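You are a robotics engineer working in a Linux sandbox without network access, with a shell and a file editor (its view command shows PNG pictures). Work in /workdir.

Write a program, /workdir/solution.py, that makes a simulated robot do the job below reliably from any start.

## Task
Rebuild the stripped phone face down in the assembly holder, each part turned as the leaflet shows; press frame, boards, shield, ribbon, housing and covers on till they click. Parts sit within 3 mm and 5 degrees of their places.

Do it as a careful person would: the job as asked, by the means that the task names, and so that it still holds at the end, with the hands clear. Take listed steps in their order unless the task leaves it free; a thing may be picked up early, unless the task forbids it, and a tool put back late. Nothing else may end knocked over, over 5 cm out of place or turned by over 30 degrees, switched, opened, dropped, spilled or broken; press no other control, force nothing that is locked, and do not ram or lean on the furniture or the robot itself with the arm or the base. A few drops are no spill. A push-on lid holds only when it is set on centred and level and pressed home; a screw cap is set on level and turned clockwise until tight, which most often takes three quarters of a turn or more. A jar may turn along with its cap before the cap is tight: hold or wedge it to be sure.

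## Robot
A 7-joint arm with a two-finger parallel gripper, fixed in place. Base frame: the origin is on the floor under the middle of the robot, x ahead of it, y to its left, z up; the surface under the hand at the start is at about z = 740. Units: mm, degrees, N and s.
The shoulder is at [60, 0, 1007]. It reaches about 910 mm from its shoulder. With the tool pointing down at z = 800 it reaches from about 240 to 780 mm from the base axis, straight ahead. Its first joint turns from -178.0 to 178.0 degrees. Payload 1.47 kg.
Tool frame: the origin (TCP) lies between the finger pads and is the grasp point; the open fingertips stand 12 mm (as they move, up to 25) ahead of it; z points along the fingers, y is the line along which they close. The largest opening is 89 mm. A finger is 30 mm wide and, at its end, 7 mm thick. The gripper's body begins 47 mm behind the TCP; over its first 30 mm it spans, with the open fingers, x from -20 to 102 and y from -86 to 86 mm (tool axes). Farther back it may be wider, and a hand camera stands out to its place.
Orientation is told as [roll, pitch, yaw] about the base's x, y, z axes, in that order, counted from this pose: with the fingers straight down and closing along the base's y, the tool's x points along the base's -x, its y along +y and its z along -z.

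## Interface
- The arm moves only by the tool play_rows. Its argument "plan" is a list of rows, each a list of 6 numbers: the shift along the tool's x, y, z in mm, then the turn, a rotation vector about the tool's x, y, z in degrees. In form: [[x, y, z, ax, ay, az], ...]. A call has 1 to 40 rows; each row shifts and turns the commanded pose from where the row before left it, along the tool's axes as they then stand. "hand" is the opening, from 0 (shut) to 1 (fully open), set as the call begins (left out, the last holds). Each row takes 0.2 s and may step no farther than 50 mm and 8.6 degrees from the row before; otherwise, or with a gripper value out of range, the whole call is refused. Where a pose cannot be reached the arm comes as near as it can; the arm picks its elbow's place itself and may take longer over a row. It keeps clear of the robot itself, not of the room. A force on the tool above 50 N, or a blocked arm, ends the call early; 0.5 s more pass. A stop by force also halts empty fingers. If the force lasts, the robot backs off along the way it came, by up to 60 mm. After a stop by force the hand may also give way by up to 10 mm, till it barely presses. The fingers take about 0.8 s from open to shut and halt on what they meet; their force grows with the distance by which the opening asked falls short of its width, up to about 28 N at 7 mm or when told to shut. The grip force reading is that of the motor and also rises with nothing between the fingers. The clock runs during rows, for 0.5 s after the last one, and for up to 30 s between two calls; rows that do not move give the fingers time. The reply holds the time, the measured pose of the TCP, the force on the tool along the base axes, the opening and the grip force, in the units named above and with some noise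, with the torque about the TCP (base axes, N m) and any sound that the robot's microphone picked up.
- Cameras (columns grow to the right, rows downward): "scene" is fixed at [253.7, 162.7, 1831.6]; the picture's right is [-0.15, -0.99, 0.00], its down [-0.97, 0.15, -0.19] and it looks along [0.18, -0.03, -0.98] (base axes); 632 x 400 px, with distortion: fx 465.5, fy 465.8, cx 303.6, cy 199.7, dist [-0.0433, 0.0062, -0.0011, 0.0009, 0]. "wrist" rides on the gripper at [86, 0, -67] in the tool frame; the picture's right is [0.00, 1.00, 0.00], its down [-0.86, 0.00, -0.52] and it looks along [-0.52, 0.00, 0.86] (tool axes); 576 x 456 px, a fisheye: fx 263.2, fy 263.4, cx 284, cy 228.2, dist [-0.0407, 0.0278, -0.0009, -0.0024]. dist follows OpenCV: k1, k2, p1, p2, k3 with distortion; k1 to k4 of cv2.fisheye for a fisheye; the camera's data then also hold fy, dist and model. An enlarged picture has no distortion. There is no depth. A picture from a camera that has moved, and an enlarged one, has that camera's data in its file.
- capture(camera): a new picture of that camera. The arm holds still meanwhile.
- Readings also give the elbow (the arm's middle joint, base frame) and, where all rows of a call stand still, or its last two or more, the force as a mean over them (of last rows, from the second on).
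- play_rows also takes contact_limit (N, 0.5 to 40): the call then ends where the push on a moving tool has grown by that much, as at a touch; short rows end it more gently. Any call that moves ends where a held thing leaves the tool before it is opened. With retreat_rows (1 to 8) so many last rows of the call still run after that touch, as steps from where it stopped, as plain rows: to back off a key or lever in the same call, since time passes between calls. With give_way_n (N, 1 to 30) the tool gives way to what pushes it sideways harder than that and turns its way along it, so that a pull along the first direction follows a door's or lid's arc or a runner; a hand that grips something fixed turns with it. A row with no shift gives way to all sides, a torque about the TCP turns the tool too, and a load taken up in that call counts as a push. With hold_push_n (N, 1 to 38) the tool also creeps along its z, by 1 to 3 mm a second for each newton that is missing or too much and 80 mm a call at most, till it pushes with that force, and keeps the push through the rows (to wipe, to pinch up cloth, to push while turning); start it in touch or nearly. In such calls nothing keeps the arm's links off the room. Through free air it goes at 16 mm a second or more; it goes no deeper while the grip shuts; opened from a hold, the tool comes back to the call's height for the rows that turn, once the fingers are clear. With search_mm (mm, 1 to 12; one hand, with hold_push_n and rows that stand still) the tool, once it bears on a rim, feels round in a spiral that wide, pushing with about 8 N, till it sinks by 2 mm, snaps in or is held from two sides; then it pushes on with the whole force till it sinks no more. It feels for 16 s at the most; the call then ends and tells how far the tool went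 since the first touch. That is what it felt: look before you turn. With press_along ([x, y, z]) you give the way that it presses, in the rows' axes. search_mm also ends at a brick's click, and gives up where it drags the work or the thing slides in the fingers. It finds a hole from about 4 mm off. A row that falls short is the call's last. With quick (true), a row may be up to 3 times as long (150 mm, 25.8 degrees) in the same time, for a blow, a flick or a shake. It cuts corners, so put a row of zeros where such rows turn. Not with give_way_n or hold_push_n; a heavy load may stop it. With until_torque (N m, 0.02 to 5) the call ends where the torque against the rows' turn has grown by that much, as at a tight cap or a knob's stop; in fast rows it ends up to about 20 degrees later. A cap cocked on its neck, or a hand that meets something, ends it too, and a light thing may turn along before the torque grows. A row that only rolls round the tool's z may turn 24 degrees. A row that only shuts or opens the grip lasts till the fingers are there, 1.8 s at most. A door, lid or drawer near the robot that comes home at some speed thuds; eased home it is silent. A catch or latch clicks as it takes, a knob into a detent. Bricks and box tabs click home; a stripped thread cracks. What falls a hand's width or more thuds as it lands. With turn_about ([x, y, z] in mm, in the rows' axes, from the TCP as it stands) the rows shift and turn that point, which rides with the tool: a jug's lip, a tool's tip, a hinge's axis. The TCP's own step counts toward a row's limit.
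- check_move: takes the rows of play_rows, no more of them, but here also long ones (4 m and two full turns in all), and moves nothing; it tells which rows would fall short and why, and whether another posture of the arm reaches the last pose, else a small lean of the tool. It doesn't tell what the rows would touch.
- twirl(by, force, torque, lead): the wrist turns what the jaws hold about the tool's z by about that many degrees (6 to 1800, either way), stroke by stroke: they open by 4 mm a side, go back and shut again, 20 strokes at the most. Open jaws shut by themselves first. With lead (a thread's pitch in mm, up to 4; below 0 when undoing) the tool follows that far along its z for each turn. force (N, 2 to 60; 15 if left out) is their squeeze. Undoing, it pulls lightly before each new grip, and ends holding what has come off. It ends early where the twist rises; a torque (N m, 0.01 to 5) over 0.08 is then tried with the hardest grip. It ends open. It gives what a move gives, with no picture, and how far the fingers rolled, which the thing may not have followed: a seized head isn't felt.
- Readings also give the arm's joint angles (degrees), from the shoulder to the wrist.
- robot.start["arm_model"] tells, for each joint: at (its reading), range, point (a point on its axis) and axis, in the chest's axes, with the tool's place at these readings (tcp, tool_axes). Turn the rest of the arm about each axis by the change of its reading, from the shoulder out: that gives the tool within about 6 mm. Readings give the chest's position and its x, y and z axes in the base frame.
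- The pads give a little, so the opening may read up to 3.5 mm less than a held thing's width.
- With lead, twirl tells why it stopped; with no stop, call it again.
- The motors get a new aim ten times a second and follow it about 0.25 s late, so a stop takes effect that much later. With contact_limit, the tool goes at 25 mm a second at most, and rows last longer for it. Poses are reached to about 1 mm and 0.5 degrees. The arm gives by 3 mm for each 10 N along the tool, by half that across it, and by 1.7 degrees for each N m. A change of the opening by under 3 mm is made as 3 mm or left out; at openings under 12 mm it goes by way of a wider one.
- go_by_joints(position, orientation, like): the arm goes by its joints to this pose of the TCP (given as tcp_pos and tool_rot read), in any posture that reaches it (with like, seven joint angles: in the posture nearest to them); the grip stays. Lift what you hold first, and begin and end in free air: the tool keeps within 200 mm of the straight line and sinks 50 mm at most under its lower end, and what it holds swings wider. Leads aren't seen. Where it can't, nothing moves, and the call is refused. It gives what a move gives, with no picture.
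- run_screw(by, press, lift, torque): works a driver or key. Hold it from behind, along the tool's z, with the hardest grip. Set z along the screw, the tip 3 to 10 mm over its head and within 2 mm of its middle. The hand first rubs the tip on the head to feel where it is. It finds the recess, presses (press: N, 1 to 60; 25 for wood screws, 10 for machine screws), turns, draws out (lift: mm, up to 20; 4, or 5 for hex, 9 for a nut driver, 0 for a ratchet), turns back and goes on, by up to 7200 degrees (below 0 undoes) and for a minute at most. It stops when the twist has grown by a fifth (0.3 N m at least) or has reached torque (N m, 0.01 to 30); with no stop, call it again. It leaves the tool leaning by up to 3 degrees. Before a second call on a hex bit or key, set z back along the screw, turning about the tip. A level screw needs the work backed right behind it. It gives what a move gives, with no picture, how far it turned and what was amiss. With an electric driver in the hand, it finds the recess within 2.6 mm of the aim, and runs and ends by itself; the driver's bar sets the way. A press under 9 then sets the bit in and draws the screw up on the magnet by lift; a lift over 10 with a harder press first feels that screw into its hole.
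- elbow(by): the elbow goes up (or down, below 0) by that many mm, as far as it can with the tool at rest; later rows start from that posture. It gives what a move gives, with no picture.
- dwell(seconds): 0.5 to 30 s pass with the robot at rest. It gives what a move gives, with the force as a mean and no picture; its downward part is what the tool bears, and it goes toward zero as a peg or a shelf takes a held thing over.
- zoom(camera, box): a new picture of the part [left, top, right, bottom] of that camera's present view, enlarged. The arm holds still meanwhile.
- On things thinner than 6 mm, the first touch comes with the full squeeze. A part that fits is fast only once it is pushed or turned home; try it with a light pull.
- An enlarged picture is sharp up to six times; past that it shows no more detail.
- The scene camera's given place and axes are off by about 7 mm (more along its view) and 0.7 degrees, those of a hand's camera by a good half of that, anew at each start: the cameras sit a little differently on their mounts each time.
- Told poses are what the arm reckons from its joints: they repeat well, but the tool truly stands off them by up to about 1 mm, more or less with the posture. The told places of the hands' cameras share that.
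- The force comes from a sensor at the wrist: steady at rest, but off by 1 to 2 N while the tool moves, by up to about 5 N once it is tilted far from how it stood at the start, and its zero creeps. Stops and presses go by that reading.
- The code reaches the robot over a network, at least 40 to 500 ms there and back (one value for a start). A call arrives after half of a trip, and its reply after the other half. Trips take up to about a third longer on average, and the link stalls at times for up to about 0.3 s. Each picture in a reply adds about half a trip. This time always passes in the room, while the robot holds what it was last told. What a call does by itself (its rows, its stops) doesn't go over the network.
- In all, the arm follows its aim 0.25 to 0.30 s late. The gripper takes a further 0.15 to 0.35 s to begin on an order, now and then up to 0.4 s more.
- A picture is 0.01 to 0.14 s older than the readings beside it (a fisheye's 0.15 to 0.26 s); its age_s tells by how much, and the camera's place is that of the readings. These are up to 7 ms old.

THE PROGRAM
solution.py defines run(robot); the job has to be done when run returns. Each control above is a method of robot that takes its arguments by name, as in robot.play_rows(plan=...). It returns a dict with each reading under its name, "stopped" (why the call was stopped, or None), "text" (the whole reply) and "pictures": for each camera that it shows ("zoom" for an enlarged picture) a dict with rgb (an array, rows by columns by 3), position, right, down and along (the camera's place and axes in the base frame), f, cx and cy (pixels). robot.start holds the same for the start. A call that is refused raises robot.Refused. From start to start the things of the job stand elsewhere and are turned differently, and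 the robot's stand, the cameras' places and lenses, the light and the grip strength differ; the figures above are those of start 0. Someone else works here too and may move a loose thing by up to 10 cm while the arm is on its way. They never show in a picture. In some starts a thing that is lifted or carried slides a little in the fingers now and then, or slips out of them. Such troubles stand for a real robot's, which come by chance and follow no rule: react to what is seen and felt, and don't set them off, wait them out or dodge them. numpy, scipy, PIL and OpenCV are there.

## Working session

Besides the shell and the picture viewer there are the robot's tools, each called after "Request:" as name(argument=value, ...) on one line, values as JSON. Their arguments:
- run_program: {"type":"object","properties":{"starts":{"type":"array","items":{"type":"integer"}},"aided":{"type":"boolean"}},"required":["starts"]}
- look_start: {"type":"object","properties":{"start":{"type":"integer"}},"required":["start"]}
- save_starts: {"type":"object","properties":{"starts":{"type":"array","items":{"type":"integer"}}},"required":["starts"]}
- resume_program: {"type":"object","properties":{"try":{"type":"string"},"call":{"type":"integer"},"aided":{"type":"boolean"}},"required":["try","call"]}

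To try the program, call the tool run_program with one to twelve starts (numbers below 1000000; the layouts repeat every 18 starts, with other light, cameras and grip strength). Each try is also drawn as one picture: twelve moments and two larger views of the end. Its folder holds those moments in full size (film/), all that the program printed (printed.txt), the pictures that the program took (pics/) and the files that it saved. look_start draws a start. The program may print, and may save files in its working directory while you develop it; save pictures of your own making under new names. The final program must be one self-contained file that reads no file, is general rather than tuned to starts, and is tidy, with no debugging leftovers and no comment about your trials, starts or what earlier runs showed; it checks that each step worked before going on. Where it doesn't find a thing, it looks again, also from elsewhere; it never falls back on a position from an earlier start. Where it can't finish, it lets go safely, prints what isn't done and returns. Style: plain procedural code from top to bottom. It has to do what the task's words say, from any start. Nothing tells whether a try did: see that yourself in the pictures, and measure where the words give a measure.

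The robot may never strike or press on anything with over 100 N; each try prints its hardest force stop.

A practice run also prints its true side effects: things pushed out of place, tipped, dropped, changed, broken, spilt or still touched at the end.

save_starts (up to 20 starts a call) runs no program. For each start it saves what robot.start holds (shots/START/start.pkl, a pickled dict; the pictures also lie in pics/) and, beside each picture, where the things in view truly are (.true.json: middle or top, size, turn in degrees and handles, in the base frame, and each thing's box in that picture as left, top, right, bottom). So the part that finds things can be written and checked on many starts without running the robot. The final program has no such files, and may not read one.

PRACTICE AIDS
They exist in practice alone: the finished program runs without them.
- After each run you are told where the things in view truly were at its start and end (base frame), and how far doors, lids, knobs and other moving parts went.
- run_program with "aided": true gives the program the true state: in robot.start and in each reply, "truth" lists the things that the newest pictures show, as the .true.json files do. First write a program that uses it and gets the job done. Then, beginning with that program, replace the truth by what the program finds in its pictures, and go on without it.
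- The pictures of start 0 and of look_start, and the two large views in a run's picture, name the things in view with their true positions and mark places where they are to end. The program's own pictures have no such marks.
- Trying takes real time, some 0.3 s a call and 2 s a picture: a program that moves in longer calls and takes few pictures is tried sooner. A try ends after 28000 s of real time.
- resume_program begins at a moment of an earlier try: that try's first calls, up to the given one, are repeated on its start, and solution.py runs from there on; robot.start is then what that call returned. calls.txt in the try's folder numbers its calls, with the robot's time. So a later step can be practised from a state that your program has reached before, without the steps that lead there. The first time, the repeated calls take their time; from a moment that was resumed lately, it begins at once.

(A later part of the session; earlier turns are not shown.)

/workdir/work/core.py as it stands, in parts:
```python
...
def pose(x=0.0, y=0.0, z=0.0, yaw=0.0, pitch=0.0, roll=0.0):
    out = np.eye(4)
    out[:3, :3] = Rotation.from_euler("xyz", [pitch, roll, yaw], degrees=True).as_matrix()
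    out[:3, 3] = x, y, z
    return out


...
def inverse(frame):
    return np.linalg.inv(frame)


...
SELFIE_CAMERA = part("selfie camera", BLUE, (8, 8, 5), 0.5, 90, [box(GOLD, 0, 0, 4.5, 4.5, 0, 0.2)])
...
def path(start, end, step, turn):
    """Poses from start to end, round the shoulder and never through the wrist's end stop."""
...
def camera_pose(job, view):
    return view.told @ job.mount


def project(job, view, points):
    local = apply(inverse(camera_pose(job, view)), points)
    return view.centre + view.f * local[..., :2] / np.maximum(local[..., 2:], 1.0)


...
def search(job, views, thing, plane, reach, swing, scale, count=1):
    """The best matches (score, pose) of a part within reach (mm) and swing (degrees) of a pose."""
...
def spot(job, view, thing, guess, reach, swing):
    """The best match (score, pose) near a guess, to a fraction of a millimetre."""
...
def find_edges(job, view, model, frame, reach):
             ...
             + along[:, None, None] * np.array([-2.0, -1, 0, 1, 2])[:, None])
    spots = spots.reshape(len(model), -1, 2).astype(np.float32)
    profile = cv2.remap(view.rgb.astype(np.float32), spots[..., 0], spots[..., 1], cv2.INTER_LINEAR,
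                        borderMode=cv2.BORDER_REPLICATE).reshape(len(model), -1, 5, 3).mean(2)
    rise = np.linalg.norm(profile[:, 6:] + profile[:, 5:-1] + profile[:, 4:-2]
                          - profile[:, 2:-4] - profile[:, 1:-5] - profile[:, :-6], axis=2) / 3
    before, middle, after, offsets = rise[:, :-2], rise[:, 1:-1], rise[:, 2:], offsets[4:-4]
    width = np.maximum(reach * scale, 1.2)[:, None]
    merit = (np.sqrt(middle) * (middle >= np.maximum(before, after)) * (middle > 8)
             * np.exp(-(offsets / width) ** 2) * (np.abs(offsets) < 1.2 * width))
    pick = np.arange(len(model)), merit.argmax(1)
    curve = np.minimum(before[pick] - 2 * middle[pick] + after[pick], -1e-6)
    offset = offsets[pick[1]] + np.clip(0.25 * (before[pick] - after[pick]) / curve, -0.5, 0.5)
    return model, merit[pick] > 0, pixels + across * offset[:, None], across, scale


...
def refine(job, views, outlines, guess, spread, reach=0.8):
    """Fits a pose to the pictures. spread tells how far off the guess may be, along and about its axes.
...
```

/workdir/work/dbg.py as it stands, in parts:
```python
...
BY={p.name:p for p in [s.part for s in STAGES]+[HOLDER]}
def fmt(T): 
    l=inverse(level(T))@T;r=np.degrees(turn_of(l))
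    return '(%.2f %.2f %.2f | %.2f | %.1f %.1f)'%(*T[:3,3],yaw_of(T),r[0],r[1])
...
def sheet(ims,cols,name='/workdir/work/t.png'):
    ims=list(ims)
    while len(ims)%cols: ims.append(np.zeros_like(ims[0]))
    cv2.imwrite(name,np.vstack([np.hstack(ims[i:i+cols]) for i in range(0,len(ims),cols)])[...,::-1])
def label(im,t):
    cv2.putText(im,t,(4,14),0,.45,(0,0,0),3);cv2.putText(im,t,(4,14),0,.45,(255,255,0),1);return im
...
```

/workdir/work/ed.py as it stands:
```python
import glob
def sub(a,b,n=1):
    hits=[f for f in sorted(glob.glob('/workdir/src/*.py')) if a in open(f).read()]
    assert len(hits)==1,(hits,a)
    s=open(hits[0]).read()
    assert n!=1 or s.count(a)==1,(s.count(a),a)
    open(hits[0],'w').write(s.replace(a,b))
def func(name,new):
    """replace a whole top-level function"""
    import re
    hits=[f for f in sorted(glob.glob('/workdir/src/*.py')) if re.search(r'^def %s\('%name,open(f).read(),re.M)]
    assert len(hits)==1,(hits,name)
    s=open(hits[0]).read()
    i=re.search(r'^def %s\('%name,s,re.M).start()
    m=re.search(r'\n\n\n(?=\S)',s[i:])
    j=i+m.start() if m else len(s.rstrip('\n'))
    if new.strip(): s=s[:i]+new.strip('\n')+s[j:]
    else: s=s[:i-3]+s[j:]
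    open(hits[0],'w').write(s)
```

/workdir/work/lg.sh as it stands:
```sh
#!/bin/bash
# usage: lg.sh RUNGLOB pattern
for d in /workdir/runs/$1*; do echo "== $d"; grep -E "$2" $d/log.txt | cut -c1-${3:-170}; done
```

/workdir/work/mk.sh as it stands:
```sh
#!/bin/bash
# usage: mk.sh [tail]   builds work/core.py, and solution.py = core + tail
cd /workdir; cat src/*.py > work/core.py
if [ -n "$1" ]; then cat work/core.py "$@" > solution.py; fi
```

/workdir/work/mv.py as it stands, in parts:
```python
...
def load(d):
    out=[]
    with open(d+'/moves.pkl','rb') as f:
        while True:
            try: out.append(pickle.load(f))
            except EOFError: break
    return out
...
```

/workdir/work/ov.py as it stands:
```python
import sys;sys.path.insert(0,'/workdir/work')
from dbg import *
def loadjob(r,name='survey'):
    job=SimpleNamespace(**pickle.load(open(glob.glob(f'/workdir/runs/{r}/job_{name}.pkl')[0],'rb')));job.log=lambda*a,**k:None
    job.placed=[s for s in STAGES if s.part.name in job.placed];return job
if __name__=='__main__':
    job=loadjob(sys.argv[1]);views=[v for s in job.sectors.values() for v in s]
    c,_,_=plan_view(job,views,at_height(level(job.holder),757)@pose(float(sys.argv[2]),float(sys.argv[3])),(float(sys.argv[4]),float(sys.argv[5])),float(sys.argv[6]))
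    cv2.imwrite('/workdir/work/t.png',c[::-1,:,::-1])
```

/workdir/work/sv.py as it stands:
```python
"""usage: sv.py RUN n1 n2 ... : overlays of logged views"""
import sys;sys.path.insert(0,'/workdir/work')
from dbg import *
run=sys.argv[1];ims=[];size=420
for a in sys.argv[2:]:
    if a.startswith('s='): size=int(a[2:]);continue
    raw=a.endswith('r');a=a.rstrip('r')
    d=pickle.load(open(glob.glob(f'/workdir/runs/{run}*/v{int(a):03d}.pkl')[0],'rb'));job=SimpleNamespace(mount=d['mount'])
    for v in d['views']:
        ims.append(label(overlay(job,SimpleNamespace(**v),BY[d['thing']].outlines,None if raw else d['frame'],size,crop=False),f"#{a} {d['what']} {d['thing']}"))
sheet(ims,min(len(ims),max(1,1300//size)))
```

View /workdir/work/t.png

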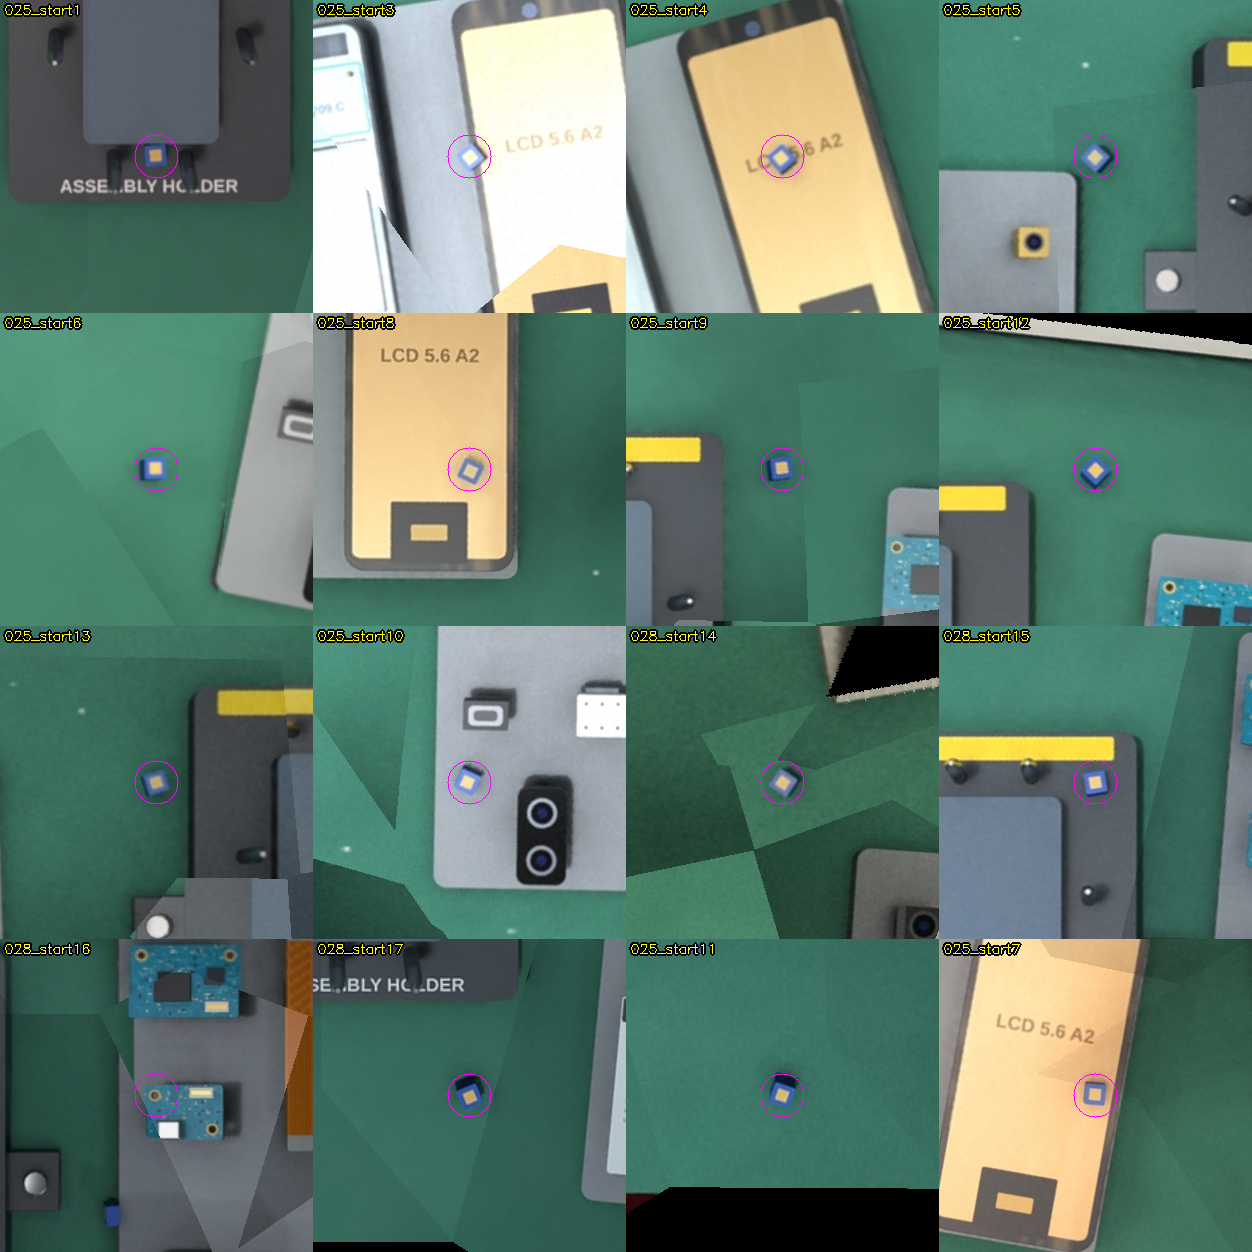

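```bash
cd /workdir && grep -l selfie shots/16/pics/*.true.json runs/028_start16/*.json runs/028_start16/*/*.json 2>/dev/null | head; ls runs/028_start16 runs/028_start16/pics | head -70 | tr '\n' ' '; cat > work/t2.py <<'E'
import sys;sys.path.insert(0,'/workdir/work')
from ov import *
job=loadjob('028_start16');ims=[]
P=np.array([[485,-72,744.]])
for s in job.sectors.values():
    for v in s:
        uv=project(job,v,P)[0].astype(int)
        if 20<uv[0]<v.rgb.shape[1]-20 and 20<uv[1]<v.rgb.shape[0]-20:
            c=cv2.getRectSubPix(v.rgb,(80,80),tuple(map(float,uv)));ims.append(label(cv2.resize(c,(320,320),interpolation=cv2.INTER_CUBIC),str(camera_pose(job,v)[:3,3].round())))
d=pickle.load(open(sorted(glob.glob('/workdir/runs/028_start16/v0*.pkl'))[-1],'rb'))
sheet(ims,min(4,len(ims)))
E
python3 work/t2.py
```

```text
runs/028_start16: calls.txt film film.png job_survey.pkl log.txt moves.pkl pics printed.txt solution.py v001.pkl v002.pkl  runs/028_start16/pics: 000_scene.json 000_scene.png 000_wrist.json 000_wrist.png 004_zoom.json 004_zoom.png 005_zoom.json 005_zoom.png 006_zoom.json 006_zoom.png 007_zoom.json 007_zoom.png 010_zoom.json 010_zoom.png 011_zoom.json 011_zoom.png 012_zoom.json 012_zoom.png 013_zoom.json 013_zoom.png 016_zoom.json 016_zoom.png 017_zoom.json 017_zoom.png 018_zoom.json 018_zoom.png 019_zoom.json 019_zoom.png 022_zoom.json 022_zoom.png 024_zoom.json 024_zoom.png 027_zoom.json 027_zoom.png 030_zoom.json 030_zoom.png 033_zoom.json 033_zoom.png 042_zoom.json 042_zoom.png 045_zoom.json 045_zoom.png 048_zoom.json 048_zoom.png 050_zoom.json 050_zoom.png 
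```

View /workdir/work/t.png

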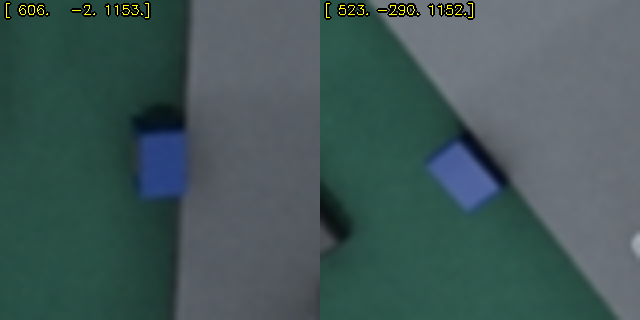

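```bash
cd /workdir && grep -n -A14 "508 sight selfie" runs/025_start13/log.txt | cut -c1-160; cat work/mv.py; python3 work/mv.py runs/025_start13 263 268; python3 - <<'E'
import re,glob,collections,numpy as np
S=collections.defaultdict(list)
for f in glob.glob('/workdir/runs/02[45]_*/log.txt'):
    L=open(f).read().split('\n')
    for i,l in enumerate(L):
        m=re.search(r' sight ([a-z ]+) (\d\.\d+) \(.*?\) (\d\.\d+) ',l)
        if m:
            sc=[float(re.search(r' (-?\d\.\d+) \(',x).group(1)) for x in L[i-2:i] if ' spot ' in x]
            nxt=L[i+1]
            kind='placed' if ' placed ' in nxt or 'pressed' in nxt else 'rest'
            S[m.group(1),kind].append((min(sc),max(sc),max(float(m.group(2)),float(m.group(3)))))
for k,v in sorted(S.items()):
    v=np.array(v);print(k,len(v),'min-score',np.sort(v[:,0])[:4],'max-score',np.sort(v[:,1])[:4],'share',np.sort(v[:,2])[:4])
E
```

```text
151: 262   508 sight selfie camera 0.72 (395.12 456.09 745.44 | -28.33 | -0.1 0.0) 0.71 (395.11 456.08 745.43 | -28.29 | -0.3 0.2) #38
152- 266   518 settle 2 [-0.12 -0.33  0.12 -0.33]
153- 267   521 gripped 8.00 27.70 [0.4, 0.2, 0.3] (-6.00 0.00 -3.70 | 90.00 | 0.0 0.0) 9.92
154- 268   521 held selfie camera 0.24 0.26 (0.47 -5.54 -21.19 | -90.06 | 2.8 -0.1) [ 0.37  0.02 -0.04] #39
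155- 272   532 spot selfie camera 0.85 (394.57 455.78 745.44 | -28.33 | 0.0 0.0)
156- 274   536 spot selfie camera 0.87 (395.11 456.09 745.44 | -27.76 | 0.0 0.0)
157- 274   536 sight selfie camera 0.76 (395.34 456.45 746.21 | -28.04 | 0.1 0.0) 0.76 (395.35 456.46 746.21 | -28.15 | 0.4 0.3) #40
158- 277   545 settle 1 [-0.01  0.41  0.19 -0.14]
159- 278   547 gripped 8.00 28.10 [0.6, 0.0, 0.5] (-6.00 0.00 -3.70 | 90.00 | 0.0 0.0) 9.92
160- 279   547 held selfie camera 0.00 0.14 (0.52 -4.59 -21.15 | -89.99 | -0.5 2.2) [ 0.12  0.13 -0.03] #41
161- 283   558 spot selfie camera 0.85 (394.72 455.28 746.21 | -28.04 | 0.0 0.0)
162- 285   562 spot selfie camera 0.88 (394.89 456.32 746.21 | -27.47 | 0.0 0.0)
163- 285   562 sight selfie camera 0.72 (394.64 455.86 745.66 | -27.89 | -0.0 0.0) 0.71 (394.63 455.85 745.65 | -27.91 | -0.1 0.1) #42
164- 294   581 settle 7 [-0.04  0.17  0.24 -0.29]
165- 295   583 gripped 8.00 28.40 [0.6, -0.2, 0.2] (-6.00 0.00 -3.70 | 90.00 | 0.0 0.0) 9.92
import pickle,sys,numpy as np
def load(d):
    out=[]
    with open(d+'/moves.pkl','rb') as f:
        while True:
            try: out.append(pickle.load(f))
            except EOFError: break
    return out
if __name__=='__main__':
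    a,b=int(sys.argv[2]),int(sys.argv[3])
    for c,n,k,aim,r in load(sys.argv[1]):
        if a<=c<=b:
            kk={x:y for x,y in k.items() if x!='plan'}
            print(c,n,len(k.get('plan',[])),kk,r['t'],r['tcp_pos'],r['tool_rot'],r['ft_force'],r['opening'],r['finger_force'],r['stopped'])
263 play_rows 20 {'hand': 0.16853932584269662} 513.2 [387.8, 458.3, 777.0] [-0.3, -0.1, -28.0] [0.5, -0.1, 0.2] 14.8 0.1 None
264 play_rows 7 {'contact_limit': 2.0} 515.2 [388.2, 458.4, 766.3] [-0.3, -0.1, -28.0] [0.4, -0.1, 0.4] 14.8 0.0 None
265 play_rows 5 {} 516.9 [389.8, 459.2, 765.6] [-0.3, -0.1, -28.0] [0.5, 0.0, 0.2] 14.8 0.2 None
266 play_rows 5 {} 518.5 [390.5, 459.7, 766.6] [-0.3, -0.1, -28.0] [0.4, 0.3, 0.2] 14.8 0.1 None
267 play_rows 5 {'hand': 0.0} 520.6 [390.5, 459.7, 766.5] [-0.3, -0.1, -28.0] [0.4, 0.2, 0.3] 8.0 27.7 None
('back plate', 'placed') 20 min-score [0.59 0.6  0.61 0.62] max-score [0.64 0.65 0.65 0.67] share [0.65 0.7  0.73 0.73]
('back plate', 'rest') 16 min-score [0.3  0.3  0.32 0.5 ] max-score [0.35 0.36 0.57 0.58] share [0.22 0.28 0.28 0.31]
('battery', 'placed') 11 min-score [0.48 0.49 0.49 0.54] max-score [0.55 0.57 0.58 0.58] share [0.71 0.76 0.78 0.83]
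('battery', 'rest') 11 min-score [0.46 0.48 0.5  0.54] max-score [0.53 0.56 0.56 0.56] share [0.76 0.92 0.93 0.93]
('ear speaker', 'placed') 12 min-score [0.86 0.88 0.88 0.89] max-score [0.92 0.92 0.93 0.93] share [0.79 0.82 0.87 0.88]
('ear speaker', 'rest') 12 min-score [0.83 0.89 0.89 0.89] max-score [0.9  0.91 0.92 0.93] share [0.86 0.87 0.88 0.88]
('frame', 'placed') 24 min-score [0.14 0.31 0.31 0.31] max-score [0.16 0.34 0.35 0.35] share [0.5  0.62 0.68 0.7 ]
('frame', 'rest') 25 min-score [0.13 0.13 0.14 0.14] max-score [0.15 0.18 0.18 0.18] share [0.19 0.21 0.23 0.23]
('gold camera', 'placed') 12 min-score [0.78 0.82 0.83 0.84] max-score [0.87 0.88 0.88 0.9 ] share [0.72 0.86 0.89 0.91]
('gold camera', 'rest') 13 min-score [0.16 0.67 0.79 0.81] max-score [0.16 0.86 0.86 0.88] share [0.4  0.68 0.69 0.85]
('headphone jack', 'placed') 11 min-score [0.66 0.69 0.69 0.7 ] max-score [0.69 0.72 0.72 0.72] share [0.73 0.76 0.79 0.89]
('headphone jack', 'rest') 13 min-score [0.37 0.74 0.75 0.75] max-score [0.4  0.77 0.77 0.78] share [0.57 0.8  0.83 0.83]
('housing', 'placed') 22 min-score [0.36 0.39 0.39 0.4 ] max-score [0.4  0.42 0.42 0.43] share [0.57 0.6  0.63 0.64]
('housing', 'rest') 11 min-score [0.26 0.39 0.4  0.4 ] max-score [0.32 0.48 0.48 0.49] share [0.68 0.7  0.76 0.76]
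('large board', 'placed') 24 min-score [0.71 0.73 0.73 0.73] max-score [0.73 0.74 0.75 0.76] share [0.75 0.85 0.88 0.89]
('large board', 'rest') 12 min-score [0.69 0.71 0.73 0.73] max-score [0.74 0.76 0.76 0.76] share [0.82 0.85 0.93 0.93]
('large camera', 'placed') 8 min-score [0.48 0.5  0.52 0.58] max-score [0.6  0.69 0.7  0.7 ] share [0.69 0.79 0.83 0.87]
('large camera', 'rest') 13 min-score [0.13 0.41 0.45 0.46] max-score [0.45 0.51 0.55 0.56] share [0.37 0.55 0.56 0.56]
('lens cover', 'placed') 20 min-score [0.63 0.63 0.64 0.66] max-score [0.63 0.66 0.66 0.68] share [0.8  0.81 0.82 0.83]
('lens cover', 'rest') 10 min-score [0.23 0.36 0.41 0.59] max-score [0.62 0.67 0.68 0.73] share [0.7  0.88 0.92 0.93]
('loudspeaker', 'placed') 11 min-score [0.71 0.72 0.72 0.72] max-score [0.74 0.75 0.76 0.77] share [0.68 0.7  0.73 0.74]
('loudspeaker', 'rest') 15 min-score [0.66 0.78 0.79 0.8 ] max-score [0.7  0.84 0.86 0.88] share [0.74 0.76 0.79 0.8 ]
('ribbon', 'placed') 20 min-score [0.79 0.79 0.79 0.8 ] max-score [0.81 0.82 0.82 0.83] share [0.87 0.88 0.9  0.91]
('ribbon', 'rest') 14 min-score [0.65 0.74 0.75 0.77] max-score [0.67 0.75 0.75 0.84] share [0.86 0.87 0.87 0.88]
('screen', 'placed') 14 min-score [0.55 0.55 0.55 0.57] max-score [0.56 0.56 0.57 0.59] share [0.61 0.64 0.68 0.7 ]
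('screen', 'rest') 14 min-score [0.54 0.58 0.58 0.59] max-score [0.58 0.58 0.62 0.62] share [0.63 0.69 0.72 0.76]
('selfie camera', 'placed') 7 min-score [0.81 0.81 0.82 0.82] max-score [0.84 0.84 0.84 0.85] share [0.89 0.9  0.9  0.92]
('selfie camera', 'rest') 33 min-score [0.21 0.22 0.7  0.71] max-score [0.24 0.29 0.75 0.78] share [0.53 0.6  0.72 0.72]
('shield', 'placed') 22 min-score [0.37 0.37 0.37 0.38] max-score [0.38 0.42 0.42 0.43] share [0.7  0.73 0.73 0.75]
('shield', 'rest') 11 min-score [0.38 0.43 0.43 0.44] max-score [0.47 0.52 0.52 0.55] share [0.76 0.79 0.81 0.89]
('small board', 'placed') 24 min-score [0.67 0.67 0.68 0.69] max-score [0.71 0.72 0.72 0.73] share [0.68 0.79 0.79 0.8 ]
('small board', 'rest') 12 min-score [0.61 0.63 0.66 0.67] max-score [0.69 0.7  0.72 0.72] share [0.75 0.78 0.81 0.87]
('vibration motor', 'placed') 12 min-score [0.54 0.62 0.62 0.63] max-score [0.65 0.65 0.66 0.68] share [0.75 0.84 0.86 0.87]
('vibration motor', 'rest') 12 min-score [0.57 0.58 0.58 0.6 ] max-score [0.74 0.75 0.76 0.77] share [0.72 0.79 0.87 0.88]
```

```bash
cd /workdir && work/lg.sh 025_start5 "selfie|gripped 8" 150 | tail -12; python3 work/sv.py 025_start13 s=400 39 39r 41r; cp work/t.png work/t2.png; work/lg.sh 025_start10 "held selfie" 150; work/lg.sh 025_start6 "frame|LOST" 150 | head -20
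```

```text
 263   487 sight selfie camera 1.00 (475.63 434.75 745.68 | -87.49 | 0.0 0.1) 1.00 (475.63 434.75 745.68 | -87.53 | 0.1 0.4) #41
 268   497 spot selfie camera 0.89 (475.97 434.76 745.68 | -87.49 | 0.0 0.0)
 270   501 spot selfie camera 0.88 (475.43 434.59 745.68 | -84.99 | 0.0 0.0)
 270   501 sight selfie camera 0.78 (475.34 434.55 745.32 | -87.39 | 0.1 0.1) 0.84 (475.80 434.59 745.41 | -88.68 | -6.7 0.8) #42
 275   511 spot selfie camera 0.87 (475.47 434.58 745.41 | -86.76 | 0.0 0.0)
 277   516 spot selfie camera 0.88 (475.27 434.78 745.41 | -89.26 | 0.0 0.0)
 277   516 sight selfie camera 1.00 (475.43 434.73 745.54 | -87.65 | 0.0 0.1) 1.00 (475.43 434.73 745.54 | -87.68 | 0.3 0.5) #43
 282   526 spot selfie camera 0.89 (475.56 434.73 745.54 | -87.65 | 0.0 0.0)
 284   530 spot selfie camera 0.88 (475.36 434.58 745.54 | -85.15 | 0.0 0.0)
 284   530 sight selfie camera 0.97 (475.43 434.59 745.38 | -87.40 | -0.0 0.0) 1.00 (475.49 434.60 745.40 | -87.70 | -1.2 0.3) #44
 287   536 FAIL un     install(job, stage); snapshot(job, stage.part.name)     ~~~~~~~^^^^^^^^^^^^   File "solution.py", line 1101, in install     rai
 295   554 gripped 8.70 27.60 [0.2, 0.6, -0.2] (0.00 0.00 -3.70 | 0.00 | 0.0 0.0) 2.28
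== /workdir/runs/025_start10
 249   459 held selfie camera 0.94 0.94 (0.05 7.56 -21.27 | -0.08 | 1.0 0.2) [0.27 0.14 0.18] #38
 252   465 held selfie camera 0.99 0.99 (0.06 7.58 -21.23 | -0.08 | 1.2 0.9) [ 0.16 -0.3  -0.08] #39
== /workdir/runs/025_start6
  35    62 guesses frame [(0.62, 198.0, 683.0, -47), (0.26, 644.0, 229.0, -48), (0.21, 710.0, 152.0, -48)]
  64   159 spot frame 0.40 (197.28 679.13 756.00 | -45.90 | 0.0 0.0)
  66   164 spot frame 0.37 (195.71 679.62 756.00 | -45.95 | 0.0 0.0)
  66   164 sight frame 0.77 (197.15 680.26 757.67 | -45.98 | 0.0 0.2) 0.77 (197.15 680.26 757.67 | -45.98 | 0.0 0.2) #8
  71   175 held frame 0.87 0.87 (-0.19 0.19 -14.70 | 0.07 | 0.2 0.6) [ 0.07 -0.05 -0.06] #9
  74   183 held frame 0.26 0.48 (0.68 2.44 -14.65 | -0.32 | 0.4 0.3) [ 0.05  0.12 -0.12] #10
  74   183 LOST frame (438.38 404.22 798.60 | -45.00 | 0.0 -0.2) (197.15 680.26 757.67 | -45.98 | 0.0 0.2) (438.84 403.86 764.36 | -44.88 | 0.0 0.1)
  76   188 spot frame 0.13 (440.13 392.77 756.00 | -45.44 | 0.0 0.0)
  78   193 spot frame 0.15 (428.94 396.15 756.00 | -45.17 | 0.0 0.0)
  78   193 sight frame 0.47 (437.48 402.12 765.99 | -45.07 | 0.1 0.3) 0.47 (437.52 402.15 765.97 | -45.06 | 0.1 0.4) #11
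  98   217 guesses frame [(0.37, 439.0, 405.0, -45), (0.27, 643.0, 231.0, -47), (0.21, 186.0, 300.0, -136)]
 100   228 spot frame 0.14 (437.91 394.91 756.00 | -45.08 | 0.0 0.0)
 102   233 spot frame 0.16 (428.07 396.89 756.00 | -45.13 | 0.0 0.0)
 102   233 sight frame 0.50 (437.11 401.92 765.81 | -45.08 | 0.1 0.2) 0.49 (437.34 402.15 765.84 | -45.07 | 0.1 0.3) #12
 102   233 placed frame (0.14 -2.60 1.45 | -0.19 | 0.0 0.1)
 108   251 CLICK frame True
 110   255 spot frame 0.43 (439.17 403.73 764.36 | -44.88 | 0.0 0.0)
 112   260 spot frame 0.44 (438.94 403.50 764.36 | -44.66 | 0.0 0.0)
 112   260 sight frame 0.71 (439.11 403.68 764.64 | -44.85 | 0.1 0.1) 0.71 (439.11 403.68 764.64 | -44.85 | 0.1 0.1) #13
```

View /workdir/work/t2.png

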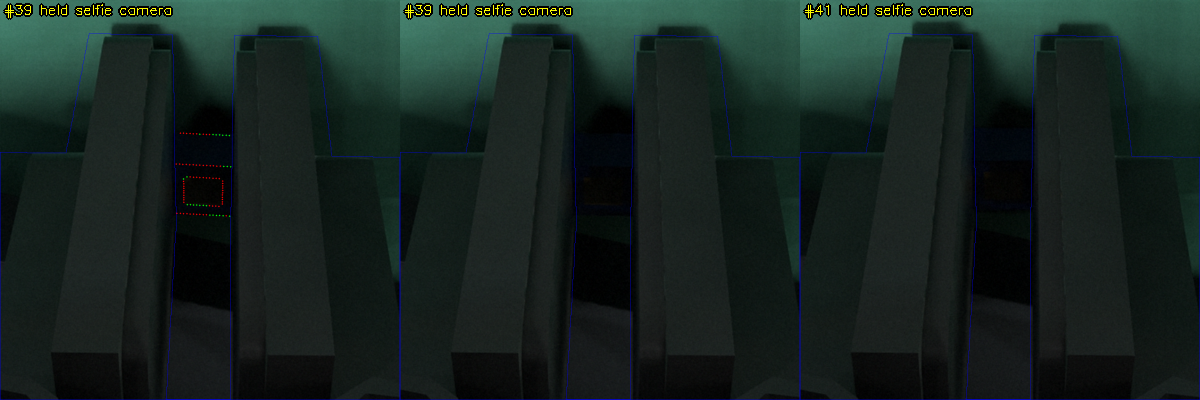

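```bash
cd /workdir/work && python3 - <<'E'
from ed import *
sub("""    merit = (np.sqrt(middle) * (middle >= np.maximum(before, after)) * (middle > 8)
""","""    least = np.clip(0.12 * profile.mean((1, 2)), 2.5, 8)[:, None]
    merit = (np.sqrt(middle) * (middle >= np.maximum(before, after)) * (middle > least)
""")
E
./mk.sh; cat > st1.py <<'E'
import sys;sys.path.insert(0,'/workdir/work')
from dbg import *
import re,collections
R=collections.defaultdict(list)
for r in sorted(glob.glob('/workdir/runs/02[458]_*')):
    L=open(r+'/log.txt').read().split('\n')
    for i,l in enumerate(L):
        m=re.search(r' sight ([a-z ]+) (\d\.\d+) \(.*?\) (\d\.\d+) .*#(\d+)',l)
        if not m: continue
        sc=[float(re.search(r' (-?\d\.\d+) \(',x).group(1)) for x in L[i-2:i] if ' spot ' in x]
        d=pickle.load(open(f'{r}/v{int(m.group(4)):03d}.pkl','rb'));job=SimpleNamespace(mount=d['mount']);vs=[SimpleNamespace(**v) for v in d['views']]
        th=BY[d['thing']];tiny=(.01,)*6
        _,sh=refine(job,vs,th.outlines,d['frame'],(1,1,1,.2,.2,1),.4)
        _,body=refine(job,vs,th.outlines[:1],d['frame'],tiny,.3)
        R[th.name].append((round(max(sc),2),round(float(sh),2),round(float(body),2),r[-11:].replace('start','')+'#'+m.group(4)))
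pickle.dump(dict(R),open('st1.pkl','wb'))
for k,v in R.items():
    v.sort(key=lambda t:t[0]*t[1]*t[2]);print(k,len(v),' '.join('%.2f/%.2f/%.2f %s;'%t for t in v[:(16 if k in('frame',) else 7 if k in ('large camera','back plate') else 4)]))
for n in (39,41):
    d=pickle.load(open(f'/workdir/runs/025_start13/v{n:03d}.pkl','rb'));job=SimpleNamespace(mount=d['mount']);v=SimpleNamespace(**d['views'][0])
    g=v.hand@pose(0.4,-6,-21.2,-90);f=g.copy();s,ff=spot(job,v,SELFIE_CAMERA,g,4,2);f[:3,3]=ff[:3,3]
    for st in (g,f):
        T,sh=refine(job,[v],SELFIE_CAMERA.outlines,st,(3,3,.05,1.5,1.5,.3));print(s,sh,fmt(inverse(v.hand)@T))
E
time python3 st1.py
```

```text
screen 28 0.62/0.63/0.57 /025_3#5; 0.65/0.62/0.61 025_12#7; 0.62/0.67/0.64 025_13#7; 0.60/0.71/0.64 /025_6#7;
frame 49 0.18/0.24/0.20 /025_4#15; 0.18/0.24/0.27 /025_4#13; 0.19/0.28/0.29 /025_8#15; 0.18/0.22/0.52 /025_4#16; 0.18/0.31/0.42 /025_8#13; 0.21/0.21/0.54 /025_4#14; 0.21/0.29/0.41 /025_8#14; 0.20/0.25/0.50 /025_8#16; 0.15/0.48/0.67 /025_6#11; 0.31/0.42/0.41 /025_8#12; 0.31/0.34/0.52 /025_4#12; 0.16/0.50/0.69 /025_6#12; 0.41/0.62/0.65 025_13#12; 0.40/0.71/0.69 /025_9#13; 0.35/0.68/0.84 /025_3#10; 0.34/0.76/0.84 /025_3#14;
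large board 36 0.74/0.85/0.84 /025_9#14; 0.81/0.80/0.82 025_13#19; 0.76/0.84/0.84 025_13#14; 0.75/0.86/0.90 /025_3#20;
small board 36 0.74/0.70/0.70 /025_9#25; 0.69/0.75/0.81 /025_9#20; 0.74/0.79/0.78 025_10#24; 0.71/0.80/0.81 /025_9#24;
gold camera 25 0.16/0.46/0.44 /025_9#26; 0.91/0.74/0.71 025_13#26; 0.91/0.71/0.74 /025_9#31; 0.86/0.75/0.80 /024_2#25;
large camera 21 0.51/0.57/0.07 /025_6#31; 0.45/0.68/0.34 /025_3#33; 0.57/0.74/0.48 025_13#32; 0.55/0.67/0.55 025_13#31; 0.56/0.80/0.60 025_10#31; 0.74/0.75/0.76 /025_9#32; 0.76/0.89/0.64 /025_9#36;
ear speaker 24 0.94/0.79/0.73 025_13#37; 0.92/0.83/0.80 /025_9#41; 0.90/0.85/0.80 /025_3#34; 0.92/0.88/0.83 025_11#40;
selfie camera 44 0.21/0.52/0.50 028_16#2; 0.24/0.61/0.57 /025_1#41; 0.29/0.57/0.52 /025_9#43; 0.78/0.78/0.80 025_11#2;
vibration motor 24 0.66/0.76/0.78 /025_9#48; 0.77/0.76/0.76 025_13#46; 0.65/0.87/0.82 /025_3#48; 0.68/0.87/0.81 /024_0#49;
loudspeaker 26 0.78/0.76/0.74 /025_9#53; 0.78/0.85/0.75 /025_7#57; 0.80/0.82/0.83 025_11#55; 0.77/0.89/0.81 /025_3#53;
headphone jack 24 0.40/0.58/0.92 /024_0#57; 0.72/0.77/0.84 /025_9#58; 0.76/0.76/0.84 025_13#60; 0.74/0.80/0.86 /025_1#56;
battery 22 0.55/0.71/0.75 /025_9#63; 0.53/0.76/0.76 /025_9#59; 0.64/0.76/0.73 025_13#65; 0.60/0.75/0.80 /025_7#67;
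shield 33 0.43/0.76/0.79 /025_9#69; 0.42/0.82/0.85 /025_3#69; 0.50/0.79/0.81 025_13#71; 0.57/0.74/0.80 /025_3#64;
ribbon 34 0.67/0.89/0.86 /025_3#72; 0.75/0.87/0.83 /025_3#73; 0.75/0.87/0.84 /025_3#74; 0.84/0.86/0.79 /025_6#68;
housing 33 0.32/0.67/0.55 /025_9#76; 0.45/0.59/0.60 /025_3#80; 0.42/0.62/0.62 /025_9#80; 0.45/0.67/0.61 /025_7#84;
back plate 36 0.57/0.24/0.26 025_10#83; 0.36/0.28/0.36 025_10#86; 0.35/0.31/0.38 025_10#84; 0.58/0.29/0.29 025_10#82; 0.58/0.48/0.45 025_10#85; 0.75/0.63/0.65 025_13#88; 0.65/0.70/0.71 /025_9#86;
lens cover 30 0.73/0.83/0.84 /025_7#96; 0.73/0.82/0.86 /025_9#92; 0.66/0.90/0.88 /025_6#91; 0.81/0.76/0.85 025_13#90;
0.2360003377785184 0.8993288590604027 (0.48 -5.56 -21.17 | -89.94 | 0.1 0.5)
0.2360003377785184 0.8926174496644296 (0.48 -5.56 -21.17 | -89.94 | 0.1 0.5)
0.2601700795897203 0.5918367346938775 (0.50 -5.92 -21.21 | -90.20 | 3.6 -2.0)
0.2601700795897203 0.8513513513513513 (0.52 -4.63 -21.16 | -89.96 | -1.8 1.1)
real	1m20.494s
user	1m10.368s
sys	0m2.575s
```

```bash
cd /workdir && work/lg.sh 025_start10 "back plate|LOST" 170 | head -16; cat work/t_deep.py; python3 - <<'E'
import sys;sys.path.insert(0,'/workdir/work')
from mv import load
import numpy as np,glob,pickle
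for r in sorted(glob.glob('/workdir/runs/025_*'))[:6]:
    M=load(r);b=pickle.load(open(r+'/job_survey.pkl','rb'));g=[]
    for i in range(len(M)-1):
        c,n,k,aim,rep=M[i];aim2=M[i+1][3]
        if n=='play_rows' and not rep['stopped'] and c>40 and len(k['plan'])>8: g.append(np.array(rep['tcp_pos'])+b['bias']-aim2[:3,3])
    g=np.array(g);print(r[-11:],len(g),np.median(g,0).round(2),np.abs(g).max(0).round(1),np.median(g[-30:],0).round(2),'holder z',b['holder'][2,3].round(2))
E
```

```text
== /workdir/runs/025_start10
  35    47 guesses back plate [(0.89, 657.0, 144.0, -43), (0.49, -144.0, 550.0, -135), (0.49, -218.0, 624.0, -135)]
 496   891 spot back plate 0.70 (658.47 143.50 756.00 | -41.68 | 0.0 0.0)
 498   896 spot back plate 0.78 (658.04 143.01 756.00 | -41.63 | 0.0 0.0)
 498   896 sight back plate 0.79 (657.78 143.12 754.93 | -41.67 | 0.1 -0.1) 0.79 (657.78 143.11 754.94 | -41.67 | 0.2 -0.1) #80
 504   906 held back plate 0.97 0.97 (-0.01 -0.11 -16.35 | -0.22 | -0.1 -0.4) [ 0.05 -0.04 -0.21] #81
 506   909 LOST back plate (604.64 225.57 807.07 | -42.20 | -0.1 -0.3) (657.78 143.12 754.93 | -41.67 | 0.1 -0.1) (368.46 404.73 770.66 | -45.27 | -0.0 -0.0)
 508   914 spot back plate 0.32 (617.72 206.10 756.00 | -42.27 | 0.0 0.0)
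 510   919 spot back plate 0.58 (620.25 203.39 756.00 | -38.48 | 0.0 0.0)
 510   919 sight back plate 0.23 (624.08 206.47 764.57 | -38.78 | -0.4 -0.4) 0.28 (624.28 206.39 764.67 | -38.82 | -0.5 -2.0) #82
 530   935 guesses back plate [(0.87, 620.0, 206.0, -39), (0.49, 659.0, 145.0, -42), (0.36, 582.0, 209.0, -42)]
 532   945 spot back plate 0.57 (622.79 203.41 756.00 | -35.97 | 0.0 0.0)
 534   950 spot back plate 0.57 (618.30 204.89 756.00 | -40.97 | 0.0 0.0)
 534   950 sight back plate 0.21 (619.29 203.68 752.46 | -40.33 | 0.5 -0.3) 0.22 (619.28 203.62 752.56 | -40.21 | 0.7 -0.1) #83
 536   955 spot back plate 0.35 (664.80 142.76 756.00 | -41.55 | 0.0 0.0)
 538   959 spot back plate 0.30 (663.95 151.69 756.00 | -41.60 | 0.0 0.0)
def run(robot):
  job = _L['job'] = begin(Spy(robot))
  try:
    survey(job); snapshot(job, 'survey')
    lost = []
    for rnd in range(2):
      for stage in STAGES:
        thing = stage.part
        if thing in (SELFIE_CAMERA, SCREEN) or thing.name in lost: continue
        try:
            frame = locate(job, stage) if rnd == 0 else job.guesses[thing.name][0]
            w = thing.size[0]
            stage.depth = min(thing.size[2] + 6.0, 10) if thing is not HOUSING else 7
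            grip = SimpleNamespace(tips=pose(0, 0, -stage.depth), width=w, lift=0)
            if not reachable(job, frame @ pose(z=20)): continue
            held = pick(job, stage, level(frame), grip)
            if held is None:
                LOG('NOPICK', thing.name); lost.append(thing.name); continue
            home = raised(job.aim, -8)
            ok = travel(job, at_height(level(job.holder), 815), step=35, rest=4)
            h2 = see_held(job, stage, held) if ok else None
            ok = ok and move(job, raised(job.aim, -3), job.aim, rest=2)
            ok = ok and travel(job, raised(home, 12), step=35, rest=4)
            h3 = see_held(job, stage, held) if ok else None
            LOG('CARRY', thing.name, ok, *[None if h is None else inverse(held) @ h for h in (h2, h3)], job.opening)
            if not ok:
                lost.append(thing.name); continue
            touch(job, raised(home, -1))
            set_opening(job, w + 7); move(job, raised(job.aim, 20), rest=0)
        except Trouble as t:
            LOG('FAIL', t); lost.append(thing.name)
  except Exception:
    LOG(traceback.format_exc()[-600:])
/025_start1 96 [-0.   -1.05 -0.34] [1.2 1.7 1.4] [-0.   -1.03 -0.29] holder z 750.09
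025_start10 105 [ 0.31 -0.59 -0.47] [ 0.8  1.2 14.1] [ 0.27 -0.3  -0.02] holder z 749.97
025_start11 101 [-1.32  0.03 -0.85] [3.1 0.8 1.6] [-1.2   0.23 -1.  ] holder z 749.78
025_start12 101 [-0.91  0.88 -0.71] [ 2.4  1.8 14.1] [ 0.31  0.3  -0.99] holder z 749.78
025_start13 110 [-1.93 -0.72 -0.9 ] [ 3.5  2.3 14.3] [-1.83 -0.49 -0.72] holder z 750.17
/025_start3 109 [-0.06  0.76 -0.63] [0.6 1.7 1.9] [-0.14 -0.18 -0.58] holder z 750.09
```

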